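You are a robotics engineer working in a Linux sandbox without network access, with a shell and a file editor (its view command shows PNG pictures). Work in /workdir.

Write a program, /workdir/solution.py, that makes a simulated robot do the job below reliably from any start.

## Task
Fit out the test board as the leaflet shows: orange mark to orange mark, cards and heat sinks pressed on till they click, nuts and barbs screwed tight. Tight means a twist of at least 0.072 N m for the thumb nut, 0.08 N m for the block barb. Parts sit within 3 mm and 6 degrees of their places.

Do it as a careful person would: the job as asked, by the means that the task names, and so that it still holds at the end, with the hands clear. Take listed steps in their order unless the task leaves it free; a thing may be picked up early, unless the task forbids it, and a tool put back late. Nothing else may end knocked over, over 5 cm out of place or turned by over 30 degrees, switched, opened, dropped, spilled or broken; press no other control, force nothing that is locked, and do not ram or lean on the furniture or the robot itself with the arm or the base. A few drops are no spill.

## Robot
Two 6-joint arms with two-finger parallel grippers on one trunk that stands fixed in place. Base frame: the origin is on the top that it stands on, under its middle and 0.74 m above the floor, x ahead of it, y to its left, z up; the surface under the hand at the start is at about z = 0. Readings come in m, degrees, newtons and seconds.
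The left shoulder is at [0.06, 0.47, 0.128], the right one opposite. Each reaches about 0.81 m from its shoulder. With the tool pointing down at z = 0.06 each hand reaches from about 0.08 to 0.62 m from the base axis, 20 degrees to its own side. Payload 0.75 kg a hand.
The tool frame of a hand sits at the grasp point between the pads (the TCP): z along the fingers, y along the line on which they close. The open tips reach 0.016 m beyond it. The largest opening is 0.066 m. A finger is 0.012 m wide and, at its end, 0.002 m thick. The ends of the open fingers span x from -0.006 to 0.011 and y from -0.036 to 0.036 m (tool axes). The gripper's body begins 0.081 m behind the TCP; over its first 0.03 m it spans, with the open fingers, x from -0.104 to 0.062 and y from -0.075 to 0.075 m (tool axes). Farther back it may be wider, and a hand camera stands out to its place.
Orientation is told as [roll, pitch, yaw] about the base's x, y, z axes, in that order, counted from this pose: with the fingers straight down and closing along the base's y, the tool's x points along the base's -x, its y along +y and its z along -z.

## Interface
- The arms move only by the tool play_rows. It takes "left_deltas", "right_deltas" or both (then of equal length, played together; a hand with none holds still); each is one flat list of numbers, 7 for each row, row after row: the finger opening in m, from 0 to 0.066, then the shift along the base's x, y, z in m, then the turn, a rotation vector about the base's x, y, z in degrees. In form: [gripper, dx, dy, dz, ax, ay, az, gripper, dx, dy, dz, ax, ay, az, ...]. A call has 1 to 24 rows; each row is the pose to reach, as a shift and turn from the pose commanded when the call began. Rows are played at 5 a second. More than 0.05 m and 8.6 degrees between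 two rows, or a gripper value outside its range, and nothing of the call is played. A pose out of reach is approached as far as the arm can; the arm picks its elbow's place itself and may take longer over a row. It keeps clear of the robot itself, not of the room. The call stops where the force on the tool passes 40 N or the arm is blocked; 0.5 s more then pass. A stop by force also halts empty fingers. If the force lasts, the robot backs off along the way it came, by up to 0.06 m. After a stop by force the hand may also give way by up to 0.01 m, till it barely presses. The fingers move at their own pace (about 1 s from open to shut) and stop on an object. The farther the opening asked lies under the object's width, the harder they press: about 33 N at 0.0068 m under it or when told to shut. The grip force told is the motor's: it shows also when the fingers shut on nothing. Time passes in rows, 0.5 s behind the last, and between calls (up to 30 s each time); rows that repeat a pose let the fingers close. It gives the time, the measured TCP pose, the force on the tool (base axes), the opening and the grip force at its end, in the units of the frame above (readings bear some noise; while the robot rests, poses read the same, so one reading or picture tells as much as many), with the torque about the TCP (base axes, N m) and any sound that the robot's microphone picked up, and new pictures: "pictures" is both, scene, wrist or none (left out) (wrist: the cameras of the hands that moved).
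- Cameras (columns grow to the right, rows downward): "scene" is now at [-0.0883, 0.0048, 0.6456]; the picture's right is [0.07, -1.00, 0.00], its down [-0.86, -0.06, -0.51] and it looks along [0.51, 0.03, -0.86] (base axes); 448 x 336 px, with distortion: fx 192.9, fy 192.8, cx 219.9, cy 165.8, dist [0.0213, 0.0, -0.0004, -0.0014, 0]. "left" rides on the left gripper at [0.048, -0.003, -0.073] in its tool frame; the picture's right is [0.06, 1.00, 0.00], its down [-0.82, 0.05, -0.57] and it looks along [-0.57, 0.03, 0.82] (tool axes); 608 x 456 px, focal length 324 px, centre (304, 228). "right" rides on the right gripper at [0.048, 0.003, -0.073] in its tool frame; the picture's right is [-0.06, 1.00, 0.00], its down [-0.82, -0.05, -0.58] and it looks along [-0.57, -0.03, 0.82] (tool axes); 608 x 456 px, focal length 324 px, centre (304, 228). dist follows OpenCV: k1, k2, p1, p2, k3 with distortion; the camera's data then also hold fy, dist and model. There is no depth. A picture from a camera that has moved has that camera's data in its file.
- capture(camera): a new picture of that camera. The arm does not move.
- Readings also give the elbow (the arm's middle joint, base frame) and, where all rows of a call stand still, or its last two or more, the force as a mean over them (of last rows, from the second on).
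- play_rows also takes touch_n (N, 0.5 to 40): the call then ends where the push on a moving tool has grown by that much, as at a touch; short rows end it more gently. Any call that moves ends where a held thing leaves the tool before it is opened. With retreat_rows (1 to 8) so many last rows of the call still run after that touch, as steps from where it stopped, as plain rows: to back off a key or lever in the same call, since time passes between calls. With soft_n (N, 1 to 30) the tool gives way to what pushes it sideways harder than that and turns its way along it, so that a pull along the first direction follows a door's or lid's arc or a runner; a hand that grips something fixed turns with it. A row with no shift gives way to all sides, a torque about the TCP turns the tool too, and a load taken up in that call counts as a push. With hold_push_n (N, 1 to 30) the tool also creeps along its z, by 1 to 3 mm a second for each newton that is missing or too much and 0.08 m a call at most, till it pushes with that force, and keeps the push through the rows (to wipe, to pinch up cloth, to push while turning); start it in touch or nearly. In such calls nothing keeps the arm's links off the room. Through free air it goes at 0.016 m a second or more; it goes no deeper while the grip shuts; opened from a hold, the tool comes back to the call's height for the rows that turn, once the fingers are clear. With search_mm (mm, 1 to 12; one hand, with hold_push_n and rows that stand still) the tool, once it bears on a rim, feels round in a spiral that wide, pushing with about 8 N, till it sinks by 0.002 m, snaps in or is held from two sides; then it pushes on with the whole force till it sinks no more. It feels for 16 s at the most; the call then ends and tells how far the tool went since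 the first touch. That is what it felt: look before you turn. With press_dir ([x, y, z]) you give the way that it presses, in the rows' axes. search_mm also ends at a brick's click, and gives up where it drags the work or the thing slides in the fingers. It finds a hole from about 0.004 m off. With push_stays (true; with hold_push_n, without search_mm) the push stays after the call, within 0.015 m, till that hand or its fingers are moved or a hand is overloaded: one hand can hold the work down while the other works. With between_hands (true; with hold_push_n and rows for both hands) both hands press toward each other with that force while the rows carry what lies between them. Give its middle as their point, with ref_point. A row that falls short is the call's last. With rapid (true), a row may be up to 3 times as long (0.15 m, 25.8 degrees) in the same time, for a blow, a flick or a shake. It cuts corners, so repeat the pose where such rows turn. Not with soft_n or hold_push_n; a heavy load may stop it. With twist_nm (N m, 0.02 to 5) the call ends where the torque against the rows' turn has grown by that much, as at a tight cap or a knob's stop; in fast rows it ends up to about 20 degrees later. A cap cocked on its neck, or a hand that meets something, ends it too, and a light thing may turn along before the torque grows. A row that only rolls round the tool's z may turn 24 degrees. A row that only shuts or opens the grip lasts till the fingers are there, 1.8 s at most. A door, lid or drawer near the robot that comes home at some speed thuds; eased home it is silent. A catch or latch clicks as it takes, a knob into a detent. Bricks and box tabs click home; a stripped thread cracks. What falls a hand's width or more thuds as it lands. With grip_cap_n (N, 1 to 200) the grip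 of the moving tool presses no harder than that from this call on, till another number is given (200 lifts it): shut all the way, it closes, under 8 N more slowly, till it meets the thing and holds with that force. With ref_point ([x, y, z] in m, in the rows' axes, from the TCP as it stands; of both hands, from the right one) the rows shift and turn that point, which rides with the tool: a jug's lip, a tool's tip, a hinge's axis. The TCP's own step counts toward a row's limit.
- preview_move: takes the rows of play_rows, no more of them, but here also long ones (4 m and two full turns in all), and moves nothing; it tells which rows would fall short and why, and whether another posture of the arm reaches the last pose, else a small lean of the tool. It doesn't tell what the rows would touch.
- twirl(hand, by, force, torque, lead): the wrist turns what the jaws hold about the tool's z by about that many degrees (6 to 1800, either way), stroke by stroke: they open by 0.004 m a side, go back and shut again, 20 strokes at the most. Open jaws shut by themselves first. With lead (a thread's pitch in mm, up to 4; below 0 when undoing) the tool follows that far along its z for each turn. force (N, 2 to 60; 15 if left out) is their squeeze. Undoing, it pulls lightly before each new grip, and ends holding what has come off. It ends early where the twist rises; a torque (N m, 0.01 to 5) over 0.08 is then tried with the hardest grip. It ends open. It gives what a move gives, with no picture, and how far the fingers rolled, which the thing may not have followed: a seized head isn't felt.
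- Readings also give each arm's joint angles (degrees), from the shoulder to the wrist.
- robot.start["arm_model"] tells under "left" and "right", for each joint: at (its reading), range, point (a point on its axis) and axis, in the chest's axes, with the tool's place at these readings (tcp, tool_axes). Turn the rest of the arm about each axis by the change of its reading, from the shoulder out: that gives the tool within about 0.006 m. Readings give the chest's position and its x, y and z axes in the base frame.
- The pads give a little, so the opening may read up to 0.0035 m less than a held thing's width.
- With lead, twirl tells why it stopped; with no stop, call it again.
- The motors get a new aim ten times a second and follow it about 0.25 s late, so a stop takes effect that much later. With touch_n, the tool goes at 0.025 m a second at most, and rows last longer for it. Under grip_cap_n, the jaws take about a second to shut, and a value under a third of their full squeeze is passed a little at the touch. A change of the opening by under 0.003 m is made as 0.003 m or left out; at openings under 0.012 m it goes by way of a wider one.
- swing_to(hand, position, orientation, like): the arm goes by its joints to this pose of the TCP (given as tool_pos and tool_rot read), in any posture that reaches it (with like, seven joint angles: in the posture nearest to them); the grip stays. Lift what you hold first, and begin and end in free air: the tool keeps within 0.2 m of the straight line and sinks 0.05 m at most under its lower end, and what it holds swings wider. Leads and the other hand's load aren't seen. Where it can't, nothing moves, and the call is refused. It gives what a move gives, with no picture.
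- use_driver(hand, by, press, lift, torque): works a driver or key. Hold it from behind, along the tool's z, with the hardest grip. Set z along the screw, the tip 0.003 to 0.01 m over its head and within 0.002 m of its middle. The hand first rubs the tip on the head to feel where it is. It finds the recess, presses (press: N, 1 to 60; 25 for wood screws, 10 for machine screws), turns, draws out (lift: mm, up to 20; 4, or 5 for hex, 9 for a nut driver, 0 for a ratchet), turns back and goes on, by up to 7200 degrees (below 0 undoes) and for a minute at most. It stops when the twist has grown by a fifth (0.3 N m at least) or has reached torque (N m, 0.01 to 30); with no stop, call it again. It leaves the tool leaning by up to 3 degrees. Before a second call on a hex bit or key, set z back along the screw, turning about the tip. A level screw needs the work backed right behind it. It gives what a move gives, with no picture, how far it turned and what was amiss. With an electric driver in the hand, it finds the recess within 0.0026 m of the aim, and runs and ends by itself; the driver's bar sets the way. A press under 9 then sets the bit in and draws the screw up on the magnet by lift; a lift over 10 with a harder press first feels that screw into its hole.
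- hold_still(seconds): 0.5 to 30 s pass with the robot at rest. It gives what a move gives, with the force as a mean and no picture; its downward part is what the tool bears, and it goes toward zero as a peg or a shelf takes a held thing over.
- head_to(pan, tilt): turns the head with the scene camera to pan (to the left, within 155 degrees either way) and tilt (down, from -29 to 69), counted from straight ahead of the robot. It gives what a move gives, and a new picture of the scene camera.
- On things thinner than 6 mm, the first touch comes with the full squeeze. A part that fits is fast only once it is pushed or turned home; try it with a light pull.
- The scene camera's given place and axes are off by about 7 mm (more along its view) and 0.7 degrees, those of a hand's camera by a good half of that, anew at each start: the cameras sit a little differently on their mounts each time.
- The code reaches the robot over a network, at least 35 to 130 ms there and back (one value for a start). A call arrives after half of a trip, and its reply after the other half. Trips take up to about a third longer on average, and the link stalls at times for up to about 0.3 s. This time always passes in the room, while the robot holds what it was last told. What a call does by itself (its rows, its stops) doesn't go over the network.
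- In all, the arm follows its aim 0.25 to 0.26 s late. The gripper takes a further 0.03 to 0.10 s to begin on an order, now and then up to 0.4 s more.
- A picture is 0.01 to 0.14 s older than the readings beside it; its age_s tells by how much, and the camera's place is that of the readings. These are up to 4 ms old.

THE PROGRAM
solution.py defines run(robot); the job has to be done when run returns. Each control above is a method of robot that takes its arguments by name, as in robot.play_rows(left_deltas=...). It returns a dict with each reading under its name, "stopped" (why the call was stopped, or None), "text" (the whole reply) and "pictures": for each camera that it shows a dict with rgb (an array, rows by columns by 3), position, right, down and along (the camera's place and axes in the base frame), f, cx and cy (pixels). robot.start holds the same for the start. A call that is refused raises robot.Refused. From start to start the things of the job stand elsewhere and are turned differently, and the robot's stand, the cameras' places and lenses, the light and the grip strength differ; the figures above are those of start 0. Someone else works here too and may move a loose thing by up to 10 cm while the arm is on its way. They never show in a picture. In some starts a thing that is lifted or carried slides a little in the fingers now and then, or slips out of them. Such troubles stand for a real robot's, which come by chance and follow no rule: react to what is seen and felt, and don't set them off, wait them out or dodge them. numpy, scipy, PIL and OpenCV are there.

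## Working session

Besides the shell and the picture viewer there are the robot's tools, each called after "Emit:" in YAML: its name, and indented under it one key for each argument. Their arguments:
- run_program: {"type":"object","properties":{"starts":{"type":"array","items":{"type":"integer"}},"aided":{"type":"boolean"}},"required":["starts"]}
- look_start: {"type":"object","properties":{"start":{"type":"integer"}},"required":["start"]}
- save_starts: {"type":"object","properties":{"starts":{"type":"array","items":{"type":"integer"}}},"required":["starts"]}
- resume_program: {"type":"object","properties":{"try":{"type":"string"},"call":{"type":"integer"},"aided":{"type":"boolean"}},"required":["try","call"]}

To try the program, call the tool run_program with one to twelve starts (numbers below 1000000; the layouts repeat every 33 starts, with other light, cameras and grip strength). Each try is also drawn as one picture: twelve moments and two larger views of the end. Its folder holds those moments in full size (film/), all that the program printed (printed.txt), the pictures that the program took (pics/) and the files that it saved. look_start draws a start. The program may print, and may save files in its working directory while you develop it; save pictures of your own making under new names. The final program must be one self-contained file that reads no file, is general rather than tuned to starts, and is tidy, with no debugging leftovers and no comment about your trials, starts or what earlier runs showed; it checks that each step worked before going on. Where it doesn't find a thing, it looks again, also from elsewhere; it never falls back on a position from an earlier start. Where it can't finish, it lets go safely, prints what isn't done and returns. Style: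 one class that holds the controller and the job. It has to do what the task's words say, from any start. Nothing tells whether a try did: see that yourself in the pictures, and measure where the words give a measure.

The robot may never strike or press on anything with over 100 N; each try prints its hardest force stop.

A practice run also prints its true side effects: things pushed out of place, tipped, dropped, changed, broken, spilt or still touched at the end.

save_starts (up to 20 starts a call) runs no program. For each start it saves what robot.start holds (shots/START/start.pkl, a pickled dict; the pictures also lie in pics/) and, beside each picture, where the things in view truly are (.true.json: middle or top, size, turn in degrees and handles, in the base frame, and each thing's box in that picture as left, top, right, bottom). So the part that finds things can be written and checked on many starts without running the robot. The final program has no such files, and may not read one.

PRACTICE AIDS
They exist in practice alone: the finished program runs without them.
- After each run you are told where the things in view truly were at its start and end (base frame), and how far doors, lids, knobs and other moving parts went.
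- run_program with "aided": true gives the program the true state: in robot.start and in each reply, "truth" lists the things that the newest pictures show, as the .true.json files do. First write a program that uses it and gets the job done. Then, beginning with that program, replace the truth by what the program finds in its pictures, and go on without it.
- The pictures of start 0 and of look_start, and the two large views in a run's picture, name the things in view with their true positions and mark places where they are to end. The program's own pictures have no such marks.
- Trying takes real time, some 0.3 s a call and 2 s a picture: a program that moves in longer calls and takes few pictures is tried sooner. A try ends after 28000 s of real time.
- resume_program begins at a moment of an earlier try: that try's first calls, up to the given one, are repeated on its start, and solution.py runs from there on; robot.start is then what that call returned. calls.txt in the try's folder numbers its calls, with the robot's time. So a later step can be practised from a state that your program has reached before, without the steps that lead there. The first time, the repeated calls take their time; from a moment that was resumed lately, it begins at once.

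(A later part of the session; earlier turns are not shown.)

Emit:
run_program:
  starts: [83,84,87,88,90,92,93,94,96,97,69,86]
  aided: true

```text
start 83: the program ran to its end; ended at 2167 s after 1373 calls; force stops 0; side effects: none; picture: runs/031_start83/film.png
truly, at the start (base frame, m): processor middle [0.253, -0.229, 0.011], turned -17.0 degrees; water block middle [0.533, -0.29, 0.014], turned 152.0 degrees; mounting spring middle [0.092, -0.304, 0.009], turned -96.0 degrees; mounting spring middle [0.472, -0.005, 0.009], turned 0.0 degrees; mounting spring middle [0.419, -0.214, 0.009], turned -24.0 degrees; mounting spring middle [0.329, -0.247, 0.013], turned -52.0 degrees; narrow heat sink middle [0.189, 0.384, 0.007], turned 25.0 degrees; long heat sink middle [0.093, 0.149, 0.007], turned 62.0 degrees; square heat sink middle [0.165, 0.163, 0.008], turned -69.0 degrees; thumb nut middle [0.236, -0.106, 0.013], turned 171.0 degrees; thumb nut middle [0.326, -0.32, 0.012], turned -161.0 degrees; thumb nut middle [0.431, -0.117, 0.008], turned -104.0 degrees; thumb nut middle [0.135, -0.084, 0.008], turned -16.0 degrees; block barb middle [0.307, -0.167, 0.014], turned -165.0 degrees; block barb middle [0.367, -0.132, 0.014], turned -90.0 degrees; memory stick middle [0.295, 0.308, 0.022], turned -90.0 degrees
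truly, at the end (base frame, m): water block middle [0.303, 0.024, 0.036], turned -90.0 degrees; narrow heat sink middle [0.235, 0.025, 0.027], turned -90.0 degrees; long heat sink middle [0.395, 0.07, 0.023], turned 90.0 degrees; square heat sink middle [0.395, -0.023, 0.024], turned -89.0 degrees; thumb nut middle [0.347, -0.015, 0.055], turned -86.0 degrees; thumb nut middle [0.259, -0.015, 0.055], turned 5.0 degrees; thumb nut middle [0.259, 0.065, 0.055], turned -59.0 degrees; thumb nut middle [0.347, 0.065, 0.055], turned -155.0 degrees; block barb middle [0.303, 0.046, 0.06], turned 91.0 degrees; block barb middle [0.303, 0.002, 0.06], turned -25.0 degrees; memory stick middle [0.303, -0.077, 0.035], turned -90.0 degrees; memory stick middle [0.303, -0.053, 0.035], turned -90.0 degrees; memory stick middle [0.303, 0.127, 0.035], turned -90.0 degrees; memory stick middle [0.303, 0.103, 0.035], turned -90.0 degrees; graphics card middle [0.429, 0.035, 0.049], turned -90.0 degrees; gold bent tube middle [0.322, -0.541, 0.041], turned -27.0 degrees

start 84: the program ran to its end; ended at 2730 s after 1526 calls; force stops 0; side effects: none; picture: runs/031_start84/film.png
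truly, at the start (base frame, m): processor middle [0.317, -0.145, 0.01], turned -8.0 degrees; water block middle [0.417, -0.149, 0.014], turned 172.0 degrees; mounting spring middle [0.126, 0.182, 0.009], turned -53.0 degrees; mounting spring middle [0.268, -0.151, 0.013], turned -69.0 degrees; mounting spring middle [0.391, -0.069, 0.009], turned 3.0 degrees; mounting spring middle [0.244, -0.09, 0.009], turned -144.0 degrees; narrow heat sink middle [0.33, 0.562, 0.007], turned 115.0 degrees; long heat sink middle [0.622, 0.356, 0.007], turned 133.0 degrees; square heat sink middle [0.038, 0.19, 0.008], turned -22.0 degrees; thumb nut middle [0.155, 0.074, 0.008], turned 23.0 degrees; thumb nut middle [0.16, 0.006, 0.008], turned -49.0 degrees; thumb nut middle [0.48, -0.304, 0.008], turned 51.0 degrees; thumb nut middle [0.183, -0.049, 0.008], turned -62.0 degrees; block barb middle [0.138, -0.04, 0.01], turned -175.0 degrees; block barb middle [0.083, -0.188, 0.01], turned -27.0 degrees; memory stick middle [0.295, 0.358, 0.022], turned -90.0 degrees
truly, at the end (base frame, m): water block middle [0.304, 0.075, 0.036], turned -90.0 degrees; mounting spring middle [0.346, 0.115, 0.038], turned -72.0 degrees; mounting spring middle [0.259, 0.035, 0.038], turned -161.0 degrees; narrow heat sink middle [0.235, 0.075, 0.027], turned -90.0 degrees; long heat sink middle [0.395, 0.12, 0.023], turned -90.0 degrees; square heat sink middle [0.395, 0.027, 0.024], turned -90.0 degrees; thumb nut middle [0.347, 0.115, 0.055], turned 98.0 degrees; thumb nut middle [0.259, 0.115, 0.055], turned 26.0 degrees; thumb nut middle [0.259, 0.035, 0.055], turned -122.0 degrees; thumb nut middle [0.347, 0.035, 0.055], turned 72.0 degrees; block barb middle [0.304, 0.053, 0.06],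 turned 103.0 degrees; block barb middle [0.304, 0.097, 0.06], turned 86.0 degrees; memory stick middle [0.303, 0.153, 0.035], turned -90.0 degrees; memory stick middle [0.303, -0.003, 0.035], turned -90.0 degrees; memory stick middle [0.303, -0.027, 0.035], turned -90.0 degrees; memory stick middle [0.303, 0.178, 0.035], turned -90.0 degrees

start 87: the program ran to its end; ended at 2644 s after 1533 calls; force stops 0; side effects: none; picture: runs/031_start87/film.png
truly, at the start (base frame, m): processor middle [0.321, -0.206, 0.011], turned 6.0 degrees; water block middle [0.465, -0.265, 0.014], turned -103.0 degrees; mounting spring middle [0.498, 0.059, 0.009], turned 66.0 degrees; mounting spring middle [0.201, -0.231, 0.009], turned -54.0 degrees; mounting spring middle [0.382, -0.104, 0.014], turned -77.0 degrees; narrow heat sink middle [0.398, 0.51, 0.007], turned -48.0 degrees; long heat sink middle [0.503, 0.338, 0.007], turned 79.0 degrees; square heat sink middle [0.101, 0.168, 0.008], turned 91.0 degrees; thumb nut middle [0.132, -0.27, 0.008], turned -47.0 degrees; thumb nut middle [0.13, 0.04, 0.008], turned 149.0 degrees; thumb nut middle [0.369, -0.139, 0.008], turned -93.0 degrees; thumb nut middle [0.26, -0.265, 0.012], turned 15.0 degrees; block barb middle [0.148, -0.013, 0.01], turned -159.0 degrees; block barb middle [0.422, -0.17, 0.01], turned -72.0 degrees; memory stick middle [0.295, 0.308, 0.022], turned -90.0 degrees; memory stick middle [0.295, 0.276, 0.022], turned -90.0 degrees
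truly, at the end (base frame, m): water block middle [0.303, 0.025, 0.036], turned 90.0 degrees; mounting spring middle [0.348, 0.065, 0.038], turned 59.0 degrees; mounting spring middle [0.259, 0.066, 0.038], turned 158.0 degrees; mounting spring middle [0.259, -0.014, 0.038], turned 69.0 degrees; narrow heat sink middle [0.235, 0.025, 0.027], turned -90.0 degrees; long heat sink middle [0.395, 0.07, 0.023], turned -90.0 degrees; square heat sink middle [0.395, -0.023, 0.024], turned 90.0 degrees; thumb nut middle [0.259, 0.065, 0.055], turned 124.0 degrees; thumb nut middle [0.347, 0.065, 0.055], turned -128.0 degrees; thumb nut middle [0.259, -0.015, 0.055], turned 32.0 degrees; thumb nut middle [0.347, -0.015, 0.055], turned 99.0 degrees; block barb middle [0.303, 0.003, 0.06], turned -59.0 degrees; block barb middle [0.303, 0.047, 0.06], turned -54.0 degrees; memory stick middle [0.303, -0.078, 0.036], turned -90.0 degrees; memory stick middle [0.303, 0.103, 0.035], turned -90.0 degrees; memory stick middle [0.303, -0.053, 0.035], turned -90.0 degrees

start 88: the program ran to its end; ended at 3092 s after 1747 calls; force stops 0; side effects: none; picture: runs/031_start88/film.png
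truly, at the start (base frame, m): processor middle [0.255, -0.178, 0.011], turned -14.0 degrees; water block middle [0.443, -0.166, 0.014], turned 83.0 degrees; mounting spring middle [0.484, 0.083, 0.009], turned -88.0 degrees; mounting spring middle [0.372, -0.076, 0.009], turned 169.0 degrees; mounting spring middle [0.013, -0.177, 0.009], turned -43.0 degrees; mounting spring middle [0.333, -0.144, 0.013], turned -27.0 degrees; narrow heat sink middle [0.588, 0.337, 0.007], turned 73.0 degrees; long heat sink middle [0.217, 0.417, 0.007], turned -169.0 degrees; square heat sink middle [0.102, 0.239, 0.008], turned 49.0 degrees; thumb nut middle [0.119, 0.155, 0.008], turned 125.0 degrees; thumb nut middle [0.158, -0.076, 0.008], turned 116.0 degrees; thumb nut middle [0.412, -0.076, 0.008], turned -180.0 degrees; thumb nut middle [0.426, -0.259, 0.008], turned 108.0 degrees; block barb middle [0.368, -0.267, 0.01], turned 110.0 degrees; block barb middle [0.101, -0.101, 0.01], turned -37.0 degrees; memory stick middle [0.295, 0.358, 0.022], turned -90.0 degrees
truly, at the end (base frame, m): water block middle [0.304, 0.076, 0.036], turned 90.0 degrees; mounting spring middle [0.347, 0.115, 0.038], turned -71.0 degrees; mounting spring middle [0.258, 0.115, 0.038], turned -101.0 degrees; narrow heat sink middle [0.235, 0.075, 0.027], turned -90.0 degrees; long heat sink middle [0.395, 0.12, 0.023], turned -90.0 degrees; square heat sink middle [0.395, 0.027, 0.024], turned 90.0 degrees; thumb nut middle [0.259, 0.115, 0.055], turned 168.0 degrees; thumb nut middle [0.347, 0.035, 0.055], turned 171.0 degrees; thumb nut middle [0.347, 0.115, 0.055], turned -137.0 degrees; thumb nut middle [0.259, 0.035, 0.055], turned 139.0 degrees; block barb middle [0.304, 0.054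, 0.06], turned 10.0 degrees; block barb middle [0.303, 0.098, 0.06], turned 85.0 degrees; memory stick middle [0.303, 0.153, 0.036], turned -90.0 degrees; memory stick middle [0.303, -0.004, 0.035], turned -90.0 degrees; memory stick middle [0.303, -0.028, 0.035], turned -90.0 degrees; memory stick middle [0.303, 0.177, 0.035], turned -90.0 degrees

start 90: the program ran to its end; ended at 2823 s after 1588 calls; force stops 0; side effects: none; picture: runs/031_start90/film.png
truly, at the start (base frame, m): processor middle [0.265, -0.137, 0.01], turned -18.0 degrees; water block middle [0.408, -0.217, 0.014], turned -85.0 degrees; mounting spring middle [0.44, 0.067, 0.009], turned 13.0 degrees; mounting spring middle [0.129, -0.25, 0.009], turned -67.0 degrees; narrow heat sink middle [0.34, 0.494, 0.007], turned -113.0 degrees; long heat sink middle [0.485, 0.434, 0.007], turned -31.0 degrees; square heat sink middle [0.433, 0.255, 0.008], turned 6.0 degrees; thumb nut middle [0.445, 0.21, 0.008], turned -166.0 degrees; thumb nut middle [0.1, 0.146, 0.008], turned 68.0 degrees; thumb nut middle [0.021, -0.11, 0.008], turned -111.0 degrees; thumb nut middle [0.431, -0.016, 0.008], turned 128.0 degrees; block barb middle [0.099, -0.028, 0.01], turned -148.0 degrees; block barb middle [0.351, -0.123, 0.01], turned -107.0 degrees; memory stick middle [0.245, 0.358, 0.022], turned -90.0 degrees; memory stick middle [0.245, 0.326, 0.022], turned -90.0 degrees; memory stick middle [0.245, 0.294, 0.022], turned 90.0 degrees
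truly, at the end (base frame, m): water block middle [0.253, 0.076, 0.036], turned -90.0 degrees; mounting spring middle [0.297, 0.115, 0.038], turned 16.0 degrees; mounting spring middle [0.208, 0.035, 0.038], turned -36.0 degrees; mounting spring middle [0.209, 0.115, 0.038], turned -71.0 degrees; mounting spring middle [0.297, 0.035, 0.038], turned -33.0 degrees; narrow heat sink middle [0.185, 0.075, 0.027], turned -90.0 degrees; long heat sink middle [0.345, 0.12, 0.023], turned -90.0 degrees; square heat sink middle [0.345, 0.027, 0.024], turned 90.0 degrees; thumb nut middle [0.297, 0.115, 0.055], turned 29.0 degrees; thumb nut middle [0.209, 0.115, 0.055], turned -78.0 degrees; thumb nut middle [0.209, 0.035, 0.055], turned 145.0 degrees; thumb nut middle [0.297, 0.035, 0.055], turned 104.0 degrees; block barb middle [0.253, 0.098, 0.06], turned -177.0 degrees; block barb middle [0.253, 0.054, 0.06], turned 83.0 degrees; memory stick middle [0.253, 0.179, 0.035], turned -90.0 degrees; memory stick middle [0.253, -0.003, 0.035], turned -90.0 degrees

start 92: the program ran to its end; ended at 2597 s after 1636 calls; force stops 0; side effects: none; picture: runs/031_start92/film.png
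truly, at the start (base frame, m): processor middle [0.241, 0.005, 0.016], turned -4.0 degrees; water block middle [0.452, -0.041, 0.014], turned -88.0 degrees; mounting spring middle [0.135, 0.01, 0.009], turned 101.0 degrees; narrow heat sink middle [0.587, 0.491, 0.007], turned 58.0 degrees; long heat sink middle [0.394, 0.656, 0.007], turned 109.0 degrees; square heat sink middle [0.131, 0.596, 0.008], turned 148.0 degrees; thumb nut middle [0.446, 0.044, 0.008], turned 155.0 degrees; thumb nut middle [0.199, -0.054, 0.008], turned -94.0 degrees; thumb nut middle [0.162, 0.205, 0.008], turned 125.0 degrees; thumb nut middle [0.193, 0.11, 0.008], turned -94.0 degrees; block barb middle [0.356, 0.083, 0.013], turned -93.0 degrees; block barb middle [0.151, -0.05, 0.01], turned 162.0 degrees; memory stick middle [0.295, 0.508, 0.022], turned -90.0 degrees; memory stick middle [0.295, 0.476, 0.022], turned -90.0 degrees; memory stick middle [0.295, 0.444, 0.022], turned 90.0 degrees; memory stick middle [0.295, 0.412, 0.022], turned -90.0 degrees
truly, at the end (base frame, m): water block middle [0.303, 0.225, 0.036], turned 90.0 degrees; mounting spring middle [0.347, 0.265, 0.038], turned -128.0 degrees; mounting spring middle [0.259, 0.265, 0.038], turned 86.0 degrees; narrow heat sink middle [0.235, 0.225, 0.027], turned 90.0 degrees; long heat sink middle [0.395, 0.27, 0.023], turned 90.0 degrees; square heat sink middle [0.395, 0.177, 0.024], turned -90.0 degrees; thumb nut middle [0.259, 0.265, 0.055], turned 3.0 degrees; thumb nut middle [0.347, 0.265, 0.055], turned 107.0 degrees; thumb nut middle [0.347, 0.185, 0.055], turned 176.0 degrees; thumb nut middle [0.259, 0.185, 0.055], turned 110.0 degrees; block barb middle [0.303, 0.203, 0.06], turned 22.0 degrees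; block barb middle [0.303, 0.247, 0.06], turned 135.0 degrees; memory stick middle [0.303, 0.303, 0.035], turned -90.0 degrees; memory stick middle [0.303, 0.328, 0.036], turned -90.0 degrees; memory stick middle [0.303, 0.123, 0.035], turned -90.0 degrees; memory stick middle [0.303, 0.148, 0.035], turned -90.0 degrees

start 93: the program ran to its end; ended at 3502 s after 2254 calls; force stops 0; side effects: none; picture: runs/031_start93/film.png
truly, at the start (base frame, m): processor middle [0.231, -0.256, 0.011], turned 5.0 degrees; water block middle [0.396, -0.303, 0.014], turned -77.0 degrees; mounting spring middle [0.31, -0.274, 0.013], turned 88.0 degrees; mounting spring middle [0.332, -0.17, 0.009], turned 55.0 degrees; narrow heat sink middle [0.087, 0.339, 0.007], turned -151.0 degrees; long heat sink middle [0.292, 0.364, 0.007], turned -121.0 degrees; square heat sink middle [0.439, 0.271, 0.008], turned 30.0 degrees; thumb nut middle [0.107, 0.002, 0.008], turned -56.0 degrees; thumb nut middle [0.056, -0.075, 0.008], turned -158.0 degrees; thumb nut middle [0.409, -0.108, 0.013], turned 94.0 degrees; thumb nut middle [0.092, -0.158, 0.008], turned 95.0 degrees; block barb middle [0.238, -0.171, 0.01], turned 71.0 degrees; block barb middle [0.134, -0.252, 0.01], turned -124.0 degrees; memory stick middle [0.245, 0.258, 0.022], turned -90.0 degrees; memory stick middle [0.245, 0.226, 0.022], turned -90.0 degrees; memory stick middle [0.245, 0.194, 0.022], turned 90.0 degrees
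truly, at the end (base frame, m): water block middle [0.254, -0.026, 0.036], turned 90.0 degrees; mounting spring middle [0.209, 0.014, 0.038], turned -40.0 degrees; mounting spring middle [0.298, -0.065, 0.038], turned 17.0 degrees; mounting spring middle [0.21, -0.065, 0.038], turned -31.0 degrees; narrow heat sink middle [0.185, -0.025, 0.027], turned -90.0 degrees; long heat sink middle [0.345, 0.02, 0.023], turned -90.0 degrees; square heat sink middle [0.345, -0.073, 0.024], turned 90.0 degrees; thumb nut middle [0.209, 0.015, 0.055], turned -68.0 degrees; thumb nut middle [0.209, -0.065, 0.055], turned -172.0 degrees; thumb nut middle [0.297, -0.065, 0.055], turned 92.0 degrees; thumb nut middle [0.297, 0.015, 0.055], turned 69.0 degrees; block barb middle [0.254, -0.004, 0.06], turned -112.0 degrees; block barb middle [0.254, -0.048, 0.06], turned 15.0 degrees; memory stick middle [0.253, 0.077, 0.035], turned -90.0 degrees; memory stick middle [0.253, 0.053, 0.035], turned -90.0 degrees; memory stick middle [0.253, -0.102, 0.035], turned -90.0 degrees

start 94: the program ran to its end; ended at 2458 s after 1602 calls; force stops 0; side effects: none; picture: runs/031_start94/film.png
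truly, at the start (base frame, m): processor middle [0.192, -0.271, 0.01], turned -8.0 degrees; water block middle [0.041, -0.174, 0.014], turned 151.0 degrees; mounting spring middle [0.331, -0.176, 0.006], turned -14.0 degrees; mounting spring middle [0.502, -0.292, 0.009], turned 25.0 degrees; narrow heat sink middle [0.469, 0.324, 0.007], turned -21.0 degrees; long heat sink middle [0.504, 0.225, 0.007], turned -163.0 degrees; square heat sink middle [0.084, 0.308, 0.008], turned -141.0 degrees; thumb nut middle [0.105, 0.013, 0.008], turned 42.0 degrees; thumb nut middle [0.381, -0.281, 0.008], turned 45.0 degrees; thumb nut middle [0.4, -0.362, 0.008], turned -169.0 degrees; thumb nut middle [0.446, -0.185, 0.008], turned -122.0 degrees; block barb middle [0.392, -0.197, 0.01], turned 46.0 degrees; block barb middle [0.463, -0.367, 0.01], turned 80.0 degrees; memory stick middle [0.245, 0.258, 0.022], turned -90.0 degrees; memory stick middle [0.245, 0.226, 0.022], turned -90.0 degrees; memory stick middle [0.245, 0.194, 0.022], turned 90.0 degrees
truly, at the end (base frame, m): water block middle [0.253, -0.024, 0.036], turned 90.0 degrees; mounting spring middle [0.297, -0.064, 0.038], turned 110.0 degrees; narrow heat sink middle [0.185, -0.025, 0.027], turned 90.0 degrees; long heat sink middle [0.345, 0.02, 0.023], turned 90.0 degrees; square heat sink middle [0.345, -0.073, 0.024], turned -90.0 degrees; thumb nut middle [0.209, 0.015, 0.055], turned -56.0 degrees; thumb nut middle [0.297, 0.015, 0.055], turned 100.0 degrees; thumb nut middle [0.297, -0.065, 0.055], turned -114.0 degrees; thumb nut middle [0.209, -0.065, 0.055], turned -82.0 degrees; block barb middle [0.253, -0.002, 0.06], turned 110.0 degrees; block barb middle [0.253, -0.046, 0.06], turned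 -115.0 degrees; memory stick middle [0.253, 0.077, 0.035], turned -90.0 degrees; memory stick middle [0.253, 0.053, 0.035], turned -90.0 degrees; memory stick middle [0.253, -0.106, 0.034], turned -90.0 degrees; memory stick middle [0.253, -0.127, 0.035], turned -90.0 degrees; graphics card middle [0.379, -0.015, 0.049], turned -90.0 degrees

start 96: the program ran to its end; ended at 2887 s after 1859 calls; force stops 0; side effects: none; picture: runs/031_start96/film.png
truly, at the start (base frame, m): processor middle [0.193, -0.233, 0.016], turned 0.0 degrees; water block middle [0.392, -0.206, 0.014], turned 167.0 degrees; mounting spring middle [0.272, -0.32, 0.013], turned 73.0 degrees; mounting spring middle [0.284, -0.286, 0.013], turned -66.0 degrees; mounting spring middle [0.348, -0.296, 0.009], turned 65.0 degrees; mounting spring middle [0.07, -0.023, 0.009], turned 18.0 degrees; narrow heat sink middle [0.226, 0.344, 0.007], turned 162.0 degrees; long heat sink middle [0.429, 0.41, 0.007], turned -146.0 degrees; square heat sink middle [0.484, 0.277, 0.008], turned -68.0 degrees; thumb nut middle [0.117, 0.065, 0.008], turned -154.0 degrees; thumb nut middle [0.087, -0.205, 0.008], turned 62.0 degrees; thumb nut middle [0.138, -0.377, 0.008], turned -109.0 degrees; thumb nut middle [0.152, -0.163, 0.008], turned -74.0 degrees; block barb middle [0.112, -0.293, 0.01], turned 156.0 degrees; block barb middle [0.012, -0.29, 0.01], turned 112.0 degrees; memory stick middle [0.245, 0.258, 0.022], turned -90.0 degrees
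truly, at the end (base frame, m): water block middle [0.253, -0.024, 0.036], turned -90.0 degrees; mounting spring middle [0.297, -0.065, 0.038], turned 56.0 degrees; narrow heat sink middle [0.185, -0.025, 0.027], turned -90.0 degrees; long heat sink middle [0.345, 0.02, 0.023], turned 90.0 degrees; square heat sink middle [0.345, -0.073, 0.024], turned -90.0 degrees; thumb nut middle [0.209, 0.015, 0.055], turned -135.0 degrees; thumb nut middle [0.297, 0.015, 0.055], turned -119.0 degrees; thumb nut middle [0.209, -0.065, 0.055], turned 58.0 degrees; thumb nut middle [0.297, -0.065, 0.055], turned 49.0 degrees; block barb middle [0.253, -0.002, 0.06], turned -12.0 degrees; block barb middle [0.253, -0.046, 0.06], turned 155.0 degrees; memory stick middle [0.252, -0.115, 0.032], turned -90.0 degrees; memory stick middle [0.253, 0.053, 0.035], turned -90.0 degrees; memory stick middle [0.253, -0.103, 0.035], turned -90.0 degrees; memory stick middle [0.253, 0.077, 0.035], turned -90.0 degrees; graphics card middle [0.379, -0.015, 0.049], turned -90.0 degrees

start 97: the program did not end by itself; ended at 149 s after 93 calls; force stops 0; side effects: none; picture: runs/031_start97/film.png
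truly, at the start (base frame, m): processor middle [0.244, -0.229, 0.012], turned -5.0 degrees; water block middle [0.403, -0.249, 0.014], turned -168.0 degrees; mounting spring middle [0.06, -0.248, 0.009], turned 42.0 degrees; narrow heat sink middle [0.024, 0.343, 0.007], turned -13.0 degrees; long heat sink middle [0.109, 0.164, 0.007], turned -111.0 degrees; square heat sink middle [0.031, 0.273, 0.008], turned 145.0 degrees; thumb nut middle [0.131, -0.207, 0.008], turned 27.0 degrees; thumb nut middle [0.445, 0.062, 0.008], turned 25.0 degrees; thumb nut middle [0.124, 0.089, 0.008], turned -62.0 degrees; thumb nut middle [0.088, -0.182, 0.008], turned 39.0 degrees; block barb middle [0.084, -0.294, 0.01], turned 72.0 degrees; block barb middle [0.438, -0.156, 0.01], turned -69.0 degrees; memory stick middle [0.245, 0.258, 0.022], turned -90.0 degrees; memory stick middle [0.245, 0.226, 0.022], turned -90.0 degrees; memory stick middle [0.245, 0.194, 0.022], turned 90.0 degrees; memory stick middle [0.245, 0.162, 0.022], turned -90.0 degrees
truly, at the end (base frame, m): processor middle [0.244, -0.229, 0.012], turned -5.0 degrees; water block middle [0.403, -0.249, 0.014], turned -168.0 degrees; mounting spring middle [0.146, -0.068, 0.006], turned 89.0 degrees; mounting spring middle [0.245, -0.173, 0.006], turned 2.0 degrees; mounting spring middle [0.095, -0.093, 0.009], turned 140.0 degrees; narrow heat sink middle [0.024, 0.343, 0.007], turned -13.0 degrees; long heat sink middle [0.109, 0.164, 0.007], turned -111.0 degrees; square heat sink middle [0.031, 0.273, 0.008], turned 145.0 degrees; thumb nut middle [0.131, -0.207, 0.008], turned 27.0 degrees; thumb nut middle [0.445, 0.062, 0.008], turned 25.0 degrees; thumb nut middle [0.124, 0.089, 0.008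], turned -62.0 degrees; thumb nut middle [0.088, -0.182, 0.008], turned 39.0 degrees; block barb middle [0.084, -0.294, 0.01], turned 72.0 degrees; block barb middle [0.438, -0.156, 0.01], turned -69.0 degrees; memory stick middle [0.245, 0.258, 0.022], turned -90.0 degrees; memory stick middle [0.245, 0.226, 0.022], turned -90.0 degrees

start 69: the program ran to its end; ended at 3103 s after 1689 calls; force stops 0; side effects: none; picture: runs/031_start69/film.png
truly, at the start (base frame, m): processor middle [0.237, -0.186, 0.011], turned 2.0 degrees; water block middle [0.48, -0.287, 0.014], turned 85.0 degrees; mounting spring middle [0.368, -0.2, 0.009], turned -132.0 degrees; mounting spring middle [0.339, -0.122, 0.006], turned 175.0 degrees; narrow heat sink middle [0.078, 0.125, 0.007], turned -176.0 degrees; long heat sink middle [0.037, 0.264, 0.007], turned -130.0 degrees; square heat sink middle [0.478, 0.31, 0.008], turned -157.0 degrees; thumb nut middle [0.091, -0.067, 0.008], turned -62.0 degrees; thumb nut middle [0.422, -0.183, 0.008], turned -100.0 degrees; thumb nut middle [0.142, -0.336, 0.008], turned -36.0 degrees; thumb nut middle [0.038, -0.172, 0.008], turned 0.0 degrees; block barb middle [0.042, -0.126, 0.01], turned -163.0 degrees; block barb middle [0.065, 0.07, 0.01], turned -92.0 degrees; memory stick middle [0.245, 0.308, 0.022], turned -90.0 degrees; memory stick middle [0.245, 0.276, 0.022], turned -90.0 degrees; memory stick middle [0.245, 0.244, 0.022], turned 90.0 degrees
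truly, at the end (base frame, m): water block middle [0.253, 0.026, 0.036], turned 90.0 degrees; mounting spring middle [0.297, -0.015, 0.038], turned -180.0 degrees; narrow heat sink middle [0.185, 0.025, 0.027], turned -90.0 degrees; long heat sink middle [0.345, 0.07, 0.023], turned -90.0 degrees; square heat sink middle [0.345, -0.023, 0.024], turned 90.0 degrees; thumb nut middle [0.297, 0.065, 0.055], turned -118.0 degrees; thumb nut middle [0.297, -0.015, 0.055], turned -30.0 degrees; thumb nut middle [0.209, 0.065, 0.055], turned 3.0 degrees; thumb nut middle [0.209, -0.015, 0.055], turned -152.0 degrees; block barb middle [0.253, 0.004, 0.06], turned -126.0 degrees; block barb middle [0.253, 0.048, 0.06], turned -170.0 degrees; memory stick middle [0.253, -0.077, 0.035], turned -90.0 degrees; memory stick middle [0.253, -0.054, 0.035], turned -90.0 degrees; memory stick middle [0.253, 0.103, 0.035], turned -90.0 degrees; memory stick middle [0.253, 0.127, 0.035], turned -90.0 degrees; graphics card middle [0.379, 0.035, 0.049], turned -90.0 degrees

start 86: the program ran to its end; ended at 2627 s after 1599 calls; force stops 1, the hardest at 40 N; side effects: none; picture: runs/031_start86/film.png
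truly, at the start (base frame, m): processor middle [0.244, -0.208, 0.013], turned 3.0 degrees; water block middle [0.495, -0.258, 0.014], turned -91.0 degrees; mounting spring middle [0.078, 0.034, 0.009], turned 64.0 degrees; mounting spring middle [0.292, -0.222, 0.013], turned -61.0 degrees; mounting spring middle [0.164, -0.286, 0.009], turned -177.0 degrees; mounting spring middle [0.454, -0.142, 0.009], turned 28.0 degrees; narrow heat sink middle [0.221, 0.44, 0.007], turned 67.0 degrees; long heat sink middle [0.096, 0.309, 0.007], turned 11.0 degrees; square heat sink middle [0.313, 0.433, 0.008], turned 51.0 degrees; thumb nut middle [0.166, -0.009, 0.008], turned -46.0 degrees; thumb nut middle [0.082, -0.163, 0.008], turned 91.0 degrees; thumb nut middle [0.317, -0.137, 0.008], turned 93.0 degrees; thumb nut middle [0.201, -0.138, 0.008], turned 78.0 degrees; block barb middle [0.086, -0.071, 0.01], turned 167.0 degrees; block barb middle [0.404, -0.17, 0.01], turned 64.0 degrees; memory stick middle [0.295, 0.308, 0.022], turned -90.0 degrees
truly, at the end (base frame, m): water block middle [0.303, 0.026, 0.036], turned 90.0 degrees; mounting spring middle [0.347, -0.014, 0.038], turned -71.0 degrees; narrow heat sink middle [0.235, 0.025, 0.027], turned -90.0 degrees; long heat sink middle [0.395, 0.07, 0.023], turned -90.0 degrees; square heat sink middle [0.395, -0.023, 0.024], turned -90.0 degrees; thumb nut middle [0.347, 0.065, 0.055], turned 97.0 degrees; thumb nut middle [0.259, 0.065, 0.055], turned 17.0 degrees; thumb nut middle [0.347, -0.015, 0.055], turned -22.0 degrees; thumb nut middle [0.259, -0.015, 0.055], turned 166.0 degrees; block barb middle [0.303, 0.048, 0.06], turned -147.0 degrees; block barb middle [0.303, 0.004, 0.06], turned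 12.0 degrees; memory stick middle [0.303, 0.103, 0.035], turned -90.0 degrees; memory stick middle [0.303, -0.077, 0.035], turned -90.0 degrees; memory stick middle [0.303, 0.127, 0.036], turned -90.0 degrees; memory stick middle [0.303, -0.053, 0.035], turned -90.0 degrees; graphics card middle [0.429, 0.035, 0.049], turned -90.0 degrees
```

```bash
cd /workdir; for d in runs/031_*; do echo $d; grep -E "^Setback|GAVE UP|^LEFT|Traceback|Error|^missing \[\(|search " $d/out.txt | uniq -c; tail -1 $d/out.txt; done
```

```text
runs/031_start69
      1 LEFT []
saved state.pkl 1689 calls 6665 s real 226.9 s cpu, t 3102.6
runs/031_start83
      1 LEFT []
saved state.pkl 1373 calls 5099 s real 165.2 s cpu, t 2166.8
runs/031_start84
      1 LEFT []
saved state.pkl 1526 calls 6028 s real 192.2 s cpu, t 2730.1
runs/031_start86
      1 missing [('block barb', 1)] t None
      1 Setback: stopped in row 4 (left hand): the force on the tool passed its limit at 40 N (the readings are from after the stop); the commanded pose is now the measured one.
      1      search block barb None
      1 LEFT []
saved state.pkl 1599 calls 5727 s real 278.2 s cpu, t 2627.3
runs/031_start87
      1 Setback: the water block has shifted in the fingers.
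      1 Setback: the water block does not get over its place.
      1 Setback: no clear way for the left arm.
      1 LEFT []
saved state.pkl 1533 calls 5968 s real 192.5 s cpu, t 2643.7
runs/031_start88
      1 Setback: no clear way for the right arm.
      1 Setback: the graphics card is not home.
      1 Setback: the graphics card is not where it was.
      1      search graphics card [127.15  10.13  50.12]
      1 Setback: the fingers missed the graphics card.
      1 Setback: stopped in row 6 (left hand): the held thing left the tool; the commanded pose is now the measured one.
      1 Setback: the graphics card is not where it was.
      1      search graphics card [114.24 -29.09  36.57]
      1 LEFT []
saved state.pkl 1747 calls 6652 s real 248.8 s cpu, t 3092.1
runs/031_start90
      6 Setback: no grasp gets the graphics card fitted.
      1 Setback: the graphics card has slipped out.
      1 Setback: the graphics card is not where it was.
      1      search graphics card [-223.05  184.39   24.03]
      1 Setback: the graphics card has slipped out.
      1 Setback: stopped in row 10 (left hand): the held thing left the tool; the commanded pose is now the measured one.
      1 Setback: the fingers missed the graphics card.
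      5 Setback: no clear way for the left arm.
      1 GAVE UP the graphics card does not get fitted
      6 Setback: no clear way for the left arm.
      1 LEFT [('graphics card', 1)]
saved state.pkl 1588 calls 6229 s real 304.2 s cpu, t 2822.8
runs/031_start92
      1 Setback: stopped in row 12 (left hand): the held thing left the tool; the commanded pose is now the measured one.
      1 Setback: stopped in row 6 (left hand): the held thing left the tool; the commanded pose is now the measured one.
      1 LEFT []
saved state.pkl 1636 calls 5872 s real 238.6 s cpu, t 2596.8
runs/031_start93
      1 Setback: stopped in row 6 (right hand): the held thing left the tool; the commanded pose is now the measured one.
      2 Setback: the narrow heat sink is not where it was.
      1      search narrow heat sink [-166.09  364.61    7.04]
      2 Setback: the narrow heat sink has shifted in the fingers.
      1 Setback: stopped in row 6 (right hand): the held thing left the tool; the commanded pose is now the measured one.
      1 Setback: the memory stick is not where it was.
      1      search memory stick [ 83.95 -23.66  68.87]
      1 Setback: the memory stick is not home.
      1 Setback: the memory stick is not where it was.
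      1      search memory stick [  -0.15 -103.23   38.38]
      1 Setback: the memory stick is not where it was.
      1      search memory stick [161.13 286.52  15.12]
      1 Setback: the memory stick is not where it was.
      1      search memory stick [-21.45 160.54  15.94]
      1 Setback: the fingers do not get around the memory stick.
      1 Setback: the memory stick is not where it was.
      1      search memory stick [  -9.92 -120.36   15.48]
      1 Traceback (most recent call last):
      1     if s.limit and (s.t>s.limit or s.t-s.t_add>s.patience): raise TimeoutError('guard')
      1 TimeoutError: guard
saved state.pkl 2254 calls 7283 s real 367.7 s cpu, t 3502.3
runs/031_start94
      1 Setback: the memory stick is not where it was.
      1      search memory stick [ -6.85 188.42  23.26]
      1 LEFT []
saved state.pkl 1602 calls 5820 s real 214.5 s cpu, t 2458.1
runs/031_start96
      1 Setback: the memory stick is not home.
      1 Setback: the memory stick is not where it was.
      1      search memory stick [  -1.18 -101.29   40.98]
      1 Setback: no grasp gets the memory stick fitted.
      1 Setback: the memory stick is not where it was.
      1      search memory stick [-19.41 152.05   3.52]
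      1 GAVE UP a memory stick is not to be found
      1 LEFT [('memory stick', 1)]
saved state.pkl 1859 calls 6592 s real 321.2 s cpu, t 2886.8
runs/031_start97
```

```bash
cd /workdir/runs; ls -la --time-style=full-iso 031_start97 | head -20; tail -20 031_start97/out.txt | cut -c1-220; cat 031_start97/printed.txt | tail; tail -3 031_start97/calls.txt; ls -la --time-style=full-iso 031_start97/w | tail -3
```

```text
total 1276
drwxr-xr-x   5 agent agent    4096 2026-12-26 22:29:05.791751245 +0000 .
drwxr-xr-x 102 agent agent    4096 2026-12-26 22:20:06.555725466 +0000 ..
-rw-r--r--   1 agent agent    1788 1970-01-01 00:00:00.000000000 +0000 calls.txt
drwxr-xr-x   2 agent agent    4096 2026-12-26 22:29:04.635751190 +0000 film
-rw-r--r--   1 agent agent 1275170 1970-01-01 00:00:00.000000000 +0000 film.png
-rw-r--r--   1 agent agent       0 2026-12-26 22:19:55.635724944 +0000 out.txt
drwxr-xr-x   2 agent agent    4096 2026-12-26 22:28:50.263750503 +0000 pics
-rw-r--r--   1 agent agent       0 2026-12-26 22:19:52.864818172 +0000 printed.txt
-rw-r--r--   1 agent agent     150 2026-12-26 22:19:52.249342484 +0000 solution.py
drwxr-xr-x   2 agent agent    4096 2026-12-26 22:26:49.043744708 +0000 w
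91 146.4 s capture
92 148.4 s play_rows
93 148.6 s capture
-rw-r--r-- 1 agent agent 358599 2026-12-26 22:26:43.735744454 +0000 091.png
-rw-r--r-- 1 agent agent   4893 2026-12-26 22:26:49.055744708 +0000 093.pkl
-rw-r--r-- 1 agent agent 411494 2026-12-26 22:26:48.899744701 +0000 093.png
```

```bash
cd /workdir/dev; cat ../src/70_find.py
```

```text
    # -------------------------------------------------------------------------- finding the parts

    def find_leaflet(self, views):
        def score(poses, fine):
            return likeness(LEAFLET, poses, views, fine)[0]

        seeds = grid(np.arange(300, 345, 5), np.arange(-80, 105, 5), np.radians([-4, -2, 0, 2, 4]))
        poses = frame(seeds * (1, 1, 0)) @ about(Z, seeds[:, 2])
        poses, values = climb(score, poses[np.argsort(-score(poses, 0))[:8]], (3, 3, 0, 0, 0, DEG), self.random)
        if values[0] > 0.2:
            self.leaflet = poses[0]

    def ground(self, ignored=None):
        """The height map of what a part can lie on."""
        heights = np.zeros(MAP_SHAPE, np.int16)
        for model, T in self.furniture() + self.resting(ignored):
            heap(heights, model, T)
        return heights

    def candidates(self, kind, views, poses, count, known=(), sharp=False):
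        """The best fits to the pictures that grow out of the poses and the known ones, best first."""
        def score(poses, fine):
            edges, tints = likeness(kind.model, poses, views, fine or sharp)
            return edges + 0.5 * tints + 0.25 * at_home(kind, poses)

        poses = poses[poses[:, 2, 3] < 70]
        poses = np.vstack([distinct(kind, poses, score(poses, 0), count), np.reshape(known, (-1, 4, 4))])
        if not len(poses):
            return []
        sway = min(8 / kind.radius, 0.25)
        poses = climb(score, poses, (2.5, 2.5, 1.5, sway / 2, sway / 2, sway), self.random, 4)[0]
        poses = np.vstack([poses[:count], poses[0] @ kind.twins])
        poses, values = climb(score, poses, (1.5, 1.5, 1.5, sway / 2, sway / 2, sway / 2), self.random, 5)
        poses = right_way_up(kind, poses)
        return [Record(kind=kind, pose=pose, score=value, seat=None, failures=0) for pose, value in zip(poses, values)]

    def noted(self, kind, ignored=None):
        return sum(part.kind is kind and part is not ignored for part in self.parts)

    def missing(self, kind):
        return max(len(kind.seats) - self.noted(kind), 0)

    def loose_parts(self):
        return [part for part in self.parts if part.seat is None]

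    def unexplained(self, views, bare_board=True, ignored=None):
        """Copies of the views with all that is known masked. bare_board: nothing loose is expected on the board."""
        fixtures, others = self.furniture()[:2], self.furniture()[2:]
        bodies = self.resting(ignored) + [(PCB, UPRIGHT)] * bare_board
        return [masked(masked(view, others, rim=8), bodies, fixtures) for view in views]

    def is_new(self, part, blanks):
        """Whether a candidate is neither a known part nor one of the blanks, which have proved to be none."""
        taken = [T[:3, 3] for _, T in self.resting()] + [place for kind, place in blanks if kind is part.kind]
        return not (touching(carry(part.pose, part.kind.outline), -1.5, self.resting()).any()
                    or (length(np.reshape(taken, (-1, 3)) - part.pose[:3, 3]) < 11).any())

    def identify(self, views, region, bare_board):
        """Adds the missing parts that the pictures show in the region. Gives the candidates that need a closer look."""
        ground, views, doubtful = self.ground(), self.unexplained(views, bare_board), []
        for kind in filter(self.missing, LARGE_KINDS):
            poses = dropped(kind, poses_on_edges(kind, views, region), ground, True)
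            for part in self.candidates(kind, views, poses, 8 + len(kind.homes), kind.homes):
                if part.score > 0.4 and self.missing(kind) and self.is_new(part, self.blanks):
                    if part.score < 0.68:
                        doubtful.append(part)
                        break
                    self.parts.append(part)
                    views = [masked(view, [(kind.model, part.pose)]) for view in views]
        if doubtful or not any(map(self.missing, SMALL_KINDS)):
            return doubtful
        views, found = [masked(view, [(RACK, UPRIGHT)] * bare_board) for view in views], []
        for place, strength in list(zip(*knots_in(views, region)))[:10 + 2 * sum(map(self.missing, SMALL_KINDS))]:
            near = [view for view in views if unhidden(view, np.r_[place, 10][None], ())[0]]
            rivals = [part for kind in SMALL_KINDS for part in self.candidates(
                kind, near, dropped(kind, poses_around(kind, place, 0.75 * kind.radius), ground), 3)[:1]]
            if len(rivals) > 1:
                second, best = sorted(rivals, key=lambda part: part.score)[-2:]
                sure = best.score > max(0.68, second.score + 0.06) and strength > 0.68
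                found.append((best.score + strength + 0.3 * bool(self.missing(best.kind)), sure, best))
        for _, sure, part in sorted(found, key=lambda entry: -entry[0]):
            if self.is_new(part, self.blanks):
                (self.parts if sure and self.missing(part.kind) else doubtful).append(part)
        return doubtful[:2 * sum(map(self.missing, SMALL_KINDS))]

    def look_closely(self, part, arms, near=None):
        """Two pictures of a part from near by and from different sides, by the first of the arms that gets them."""
        spot, views, heights = part.pose[:3, 3], [], self.heights(part)[0]
        for arm in arms:
            q = self.camera_at(arm, spot, 0.6, np.array([125, 175]) + part.kind.radius, 900, 150)
            q = q[within_range(arm, q, 2 * DEG) & self.is_free(arm, q, 3, 66, alone=True)]
            rays = (true_tool(arm, q) @ mount_frame(arm))[:, :3, 3] - spot
            line = spot + rays * np.linspace(0.08, 0.9, 30)[:, None, None]
            costs = (np.abs(q - (arm.q if near is None else near)).max(1) + 2 * (1 - unit(rays)[:, 2]) + length(rays) / 100
                     + 0.5 * np.minimum((line[..., 2] < height_at(heights, line)).sum(0), 6))
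            for _ in range(min(len(q), 5)):
                best = np.argmin(costs)
                views += filter(None, [self.visit(arm, q[best])])
                if len(views) > 1:
                    return views
                costs += 8 * np.maximum(0.6 - length(unit(rays) - unit(rays[best])), 0)
        return views

    def nearest_arms(self, place):
        return sorted(self.free_arms(), key=lambda arm: length(arm.shoulder[:2, 3] - place[:2]))

    def sights_of(self, part, views):
        """The part in each picture, with all that may hide it."""
        bodies = [(model, T) for model, T in self.resting(part)
                  if length(T[:3, 3] - part.pose[:3, 3]) < 60 + part.kind.radius + length(model.corners).max()]
        return [(part.kind.model, view, view.blockers + bodies + self.furniture()[:2]) for view in views]

    def best_fit(self, part, kind, views, rest):
        """The exact pose at which a part of that kind, near the part's noted place, best suits close pictures."""
        place, ground = part.pose[:2, 3], self.ground(part)
        sights, fits = [(kind.model, *sight[1:]) for sight in self.sights_of(part, views)], []
        flat, loose = doubt_of((2, 2, 0.5), (0.15, 0.15, 8)), doubt_of(2, 200 / kind.radius)

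        def attempt(start, doubt, reaches=(6, 3, 2, 2)):
            seen, _, share = fit_edges(sights, start, doubt, reaches=reaches)
            edges, tints = likeness(kind.model, seen[None], rest, 1)
            pose, home = dropped(kind, seen[None], ground)[0], at_home(kind, seen[None])[0]
            adrift = abs(np.clip(pose[2, 3] - seen[2, 3], -6, 20)) * (not home)
            value = share + 0.5 * edges[0] + 0.25 * (tints[0] + home) + 0.04 * (doubt is flat) - 0.03 * max(adrift - 2, 0)
            if kind is SPRING:
                value += 0.4 * likeness(COILS, seen[None], rest, 1)[0][0] - 0.02
            fits.append(Record(kind=kind, seen=seen, pose=pose if doubt is flat and adrift < 2 else seen, share=share,
                               doubt=doubt, value=value))

        def both_ways(pose):
            free, straight = levelled(kind, pose)
            attempt(dropped(kind, straight[None], ground)[0], flat)
            under = height_at(ground, carry(free, grid(*np.linspace(-1.1, 1.1, 25) * kind.half[:, None])))
            if np.ptp(under) > 2 and not at_home(kind, free[None])[0]:
                attempt(free, loose)

        def best():
            return max(fits, key=lambda fit: fit.value, default=Record(kind=kind, seen=part.pose, value=0, share=0))

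        poses = poses_on_edges(kind, rest, place + [[-24], [24]], 6000) if kind.folds else poses_around(kind, place, 18)
        homes = kind.homes[length(kind.homes[:, :2, 3] - place) < 15]
        poses = dropped(kind, poses, ground, kind.folds > 0)
        found = self.candidates(kind, rest, poses, 8, [part.pose, *homes], not kind.folds)
        for option in found:
            if option.score > found[0].score - 0.15:
                both_ways(option.pose)
        if not kind.folds:
            edges, tints = likeness(kind.model, poses, rest, 2)
            for pose in distinct(kind, poses, edges + 0.25 * tints, 8, 8):
                both_ways(pose)
        for steps in ((2.5, 5, 9), (1.5, 2.7, 4)) * bool(fits):
            doubt, start = best().doubt, best().seen
            start = dropped(kind, start[None], ground)[0] if doubt is flat else start
            for way in start[:3, np.argsort(np.abs(start[2, :3]))[:2]].T:
                for step in (*steps, *np.negative(steps)):
                    attempt(frame(step * way) @ start, doubt, (3, 2, 2))
        return best()

    def locate(self, part, views):
        """Notes a part's exact pose, and for a small one its kind, from close pictures. Tells whether it is there."""
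        rest = self.unexplained(views, False, part)
        fits = [self.best_fit(part, kind, views, rest) for kind in rivals_of(part.kind)]
        best = max(fits, key=lambda fit: fit.value + 0.1 * (self.noted(fit.kind, part) < len(fit.kind.seats)))
        part.fits = fits  # dev
        trusted = not part.failures and any(part is known for known in self.parts)
        bar = 0.7 + 0.15 * at_home(best.kind, best.seen[None])[0] - max(0.13 * (best.kind is BARB), 0.07 * trusted)
        if best.share < 0.17 or best.value < bar:
            return False
        part.pose, part.seen = right_way_up(best.kind, np.array([best.pose, best.seen]))
        part.kind, part.share = best.kind, best.share
        return True

    def examine(self, part, arms, near=None):
        """Takes new pictures of a part and locates it in them. Tells whether it is still there."""
        return self.locate(part, self.look_closely(part, arms, near))

    def take_stock(self, views, region, bare_board):
        """Looks over the region, and closer where in doubt, till no part is missing or no candidate is left."""
        for attempt in range(6):
            self.furnish(75 if self.missing(LARGE_KINDS[0]) else 32)
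            if attempt == 0:
                self.survey(views, region, 2)
            if self.leaflet is None:
                self.find_leaflet(views)
            doubtful = self.identify(views, region, bare_board)
            self.furnish(75 if self.missing(LARGE_KINDS[0]) else 32)
            for part in doubtful:
                place, rivals = part.pose[:3, 3], rivals_of(part.kind)
                if any(map(self.missing, rivals)) and self.is_new(part, self.blanks):
                    real = self.examine(part, self.nearest_arms(place)) and self.is_new(part, [])
                    self.note('doubtful', part, real)
                    self.parts += [part] * real
                    self.blanks += [(kind, place) for kind in rivals if not real]
            if not (doubtful and any(map(self.missing, KINDS))):
                break
        self.furnish()

    def search(self, kind):
        """Looks for a missing part: around the place where one has just been missed, then all over the table.

        Where too many of one kind are noted, one of them has been mistaken, so they are looked for anew as well."""
        self.parts = [part for part in self.parts if part.seat is not None or self.noted(part.kind) <= len(part.kind.seats)]
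        places, self.missed_at = [self.missed_at] * (self.missed_at is not None), None
        stages = [(np.clip(place[:2] + [[-135], [135]], *TABLE), False) for place in places] + [(TABLE, True), (TABLE, False)]
        for stages_left, (region, bare_board) in enumerate(stages, 1 - len(stages)):
            self.blanks *= bool(stages_left)
            for arm in self.arms:
                self.park(arm)
            self.take_stock([], region, bare_board)
            if not self.missing(kind):
                return
```

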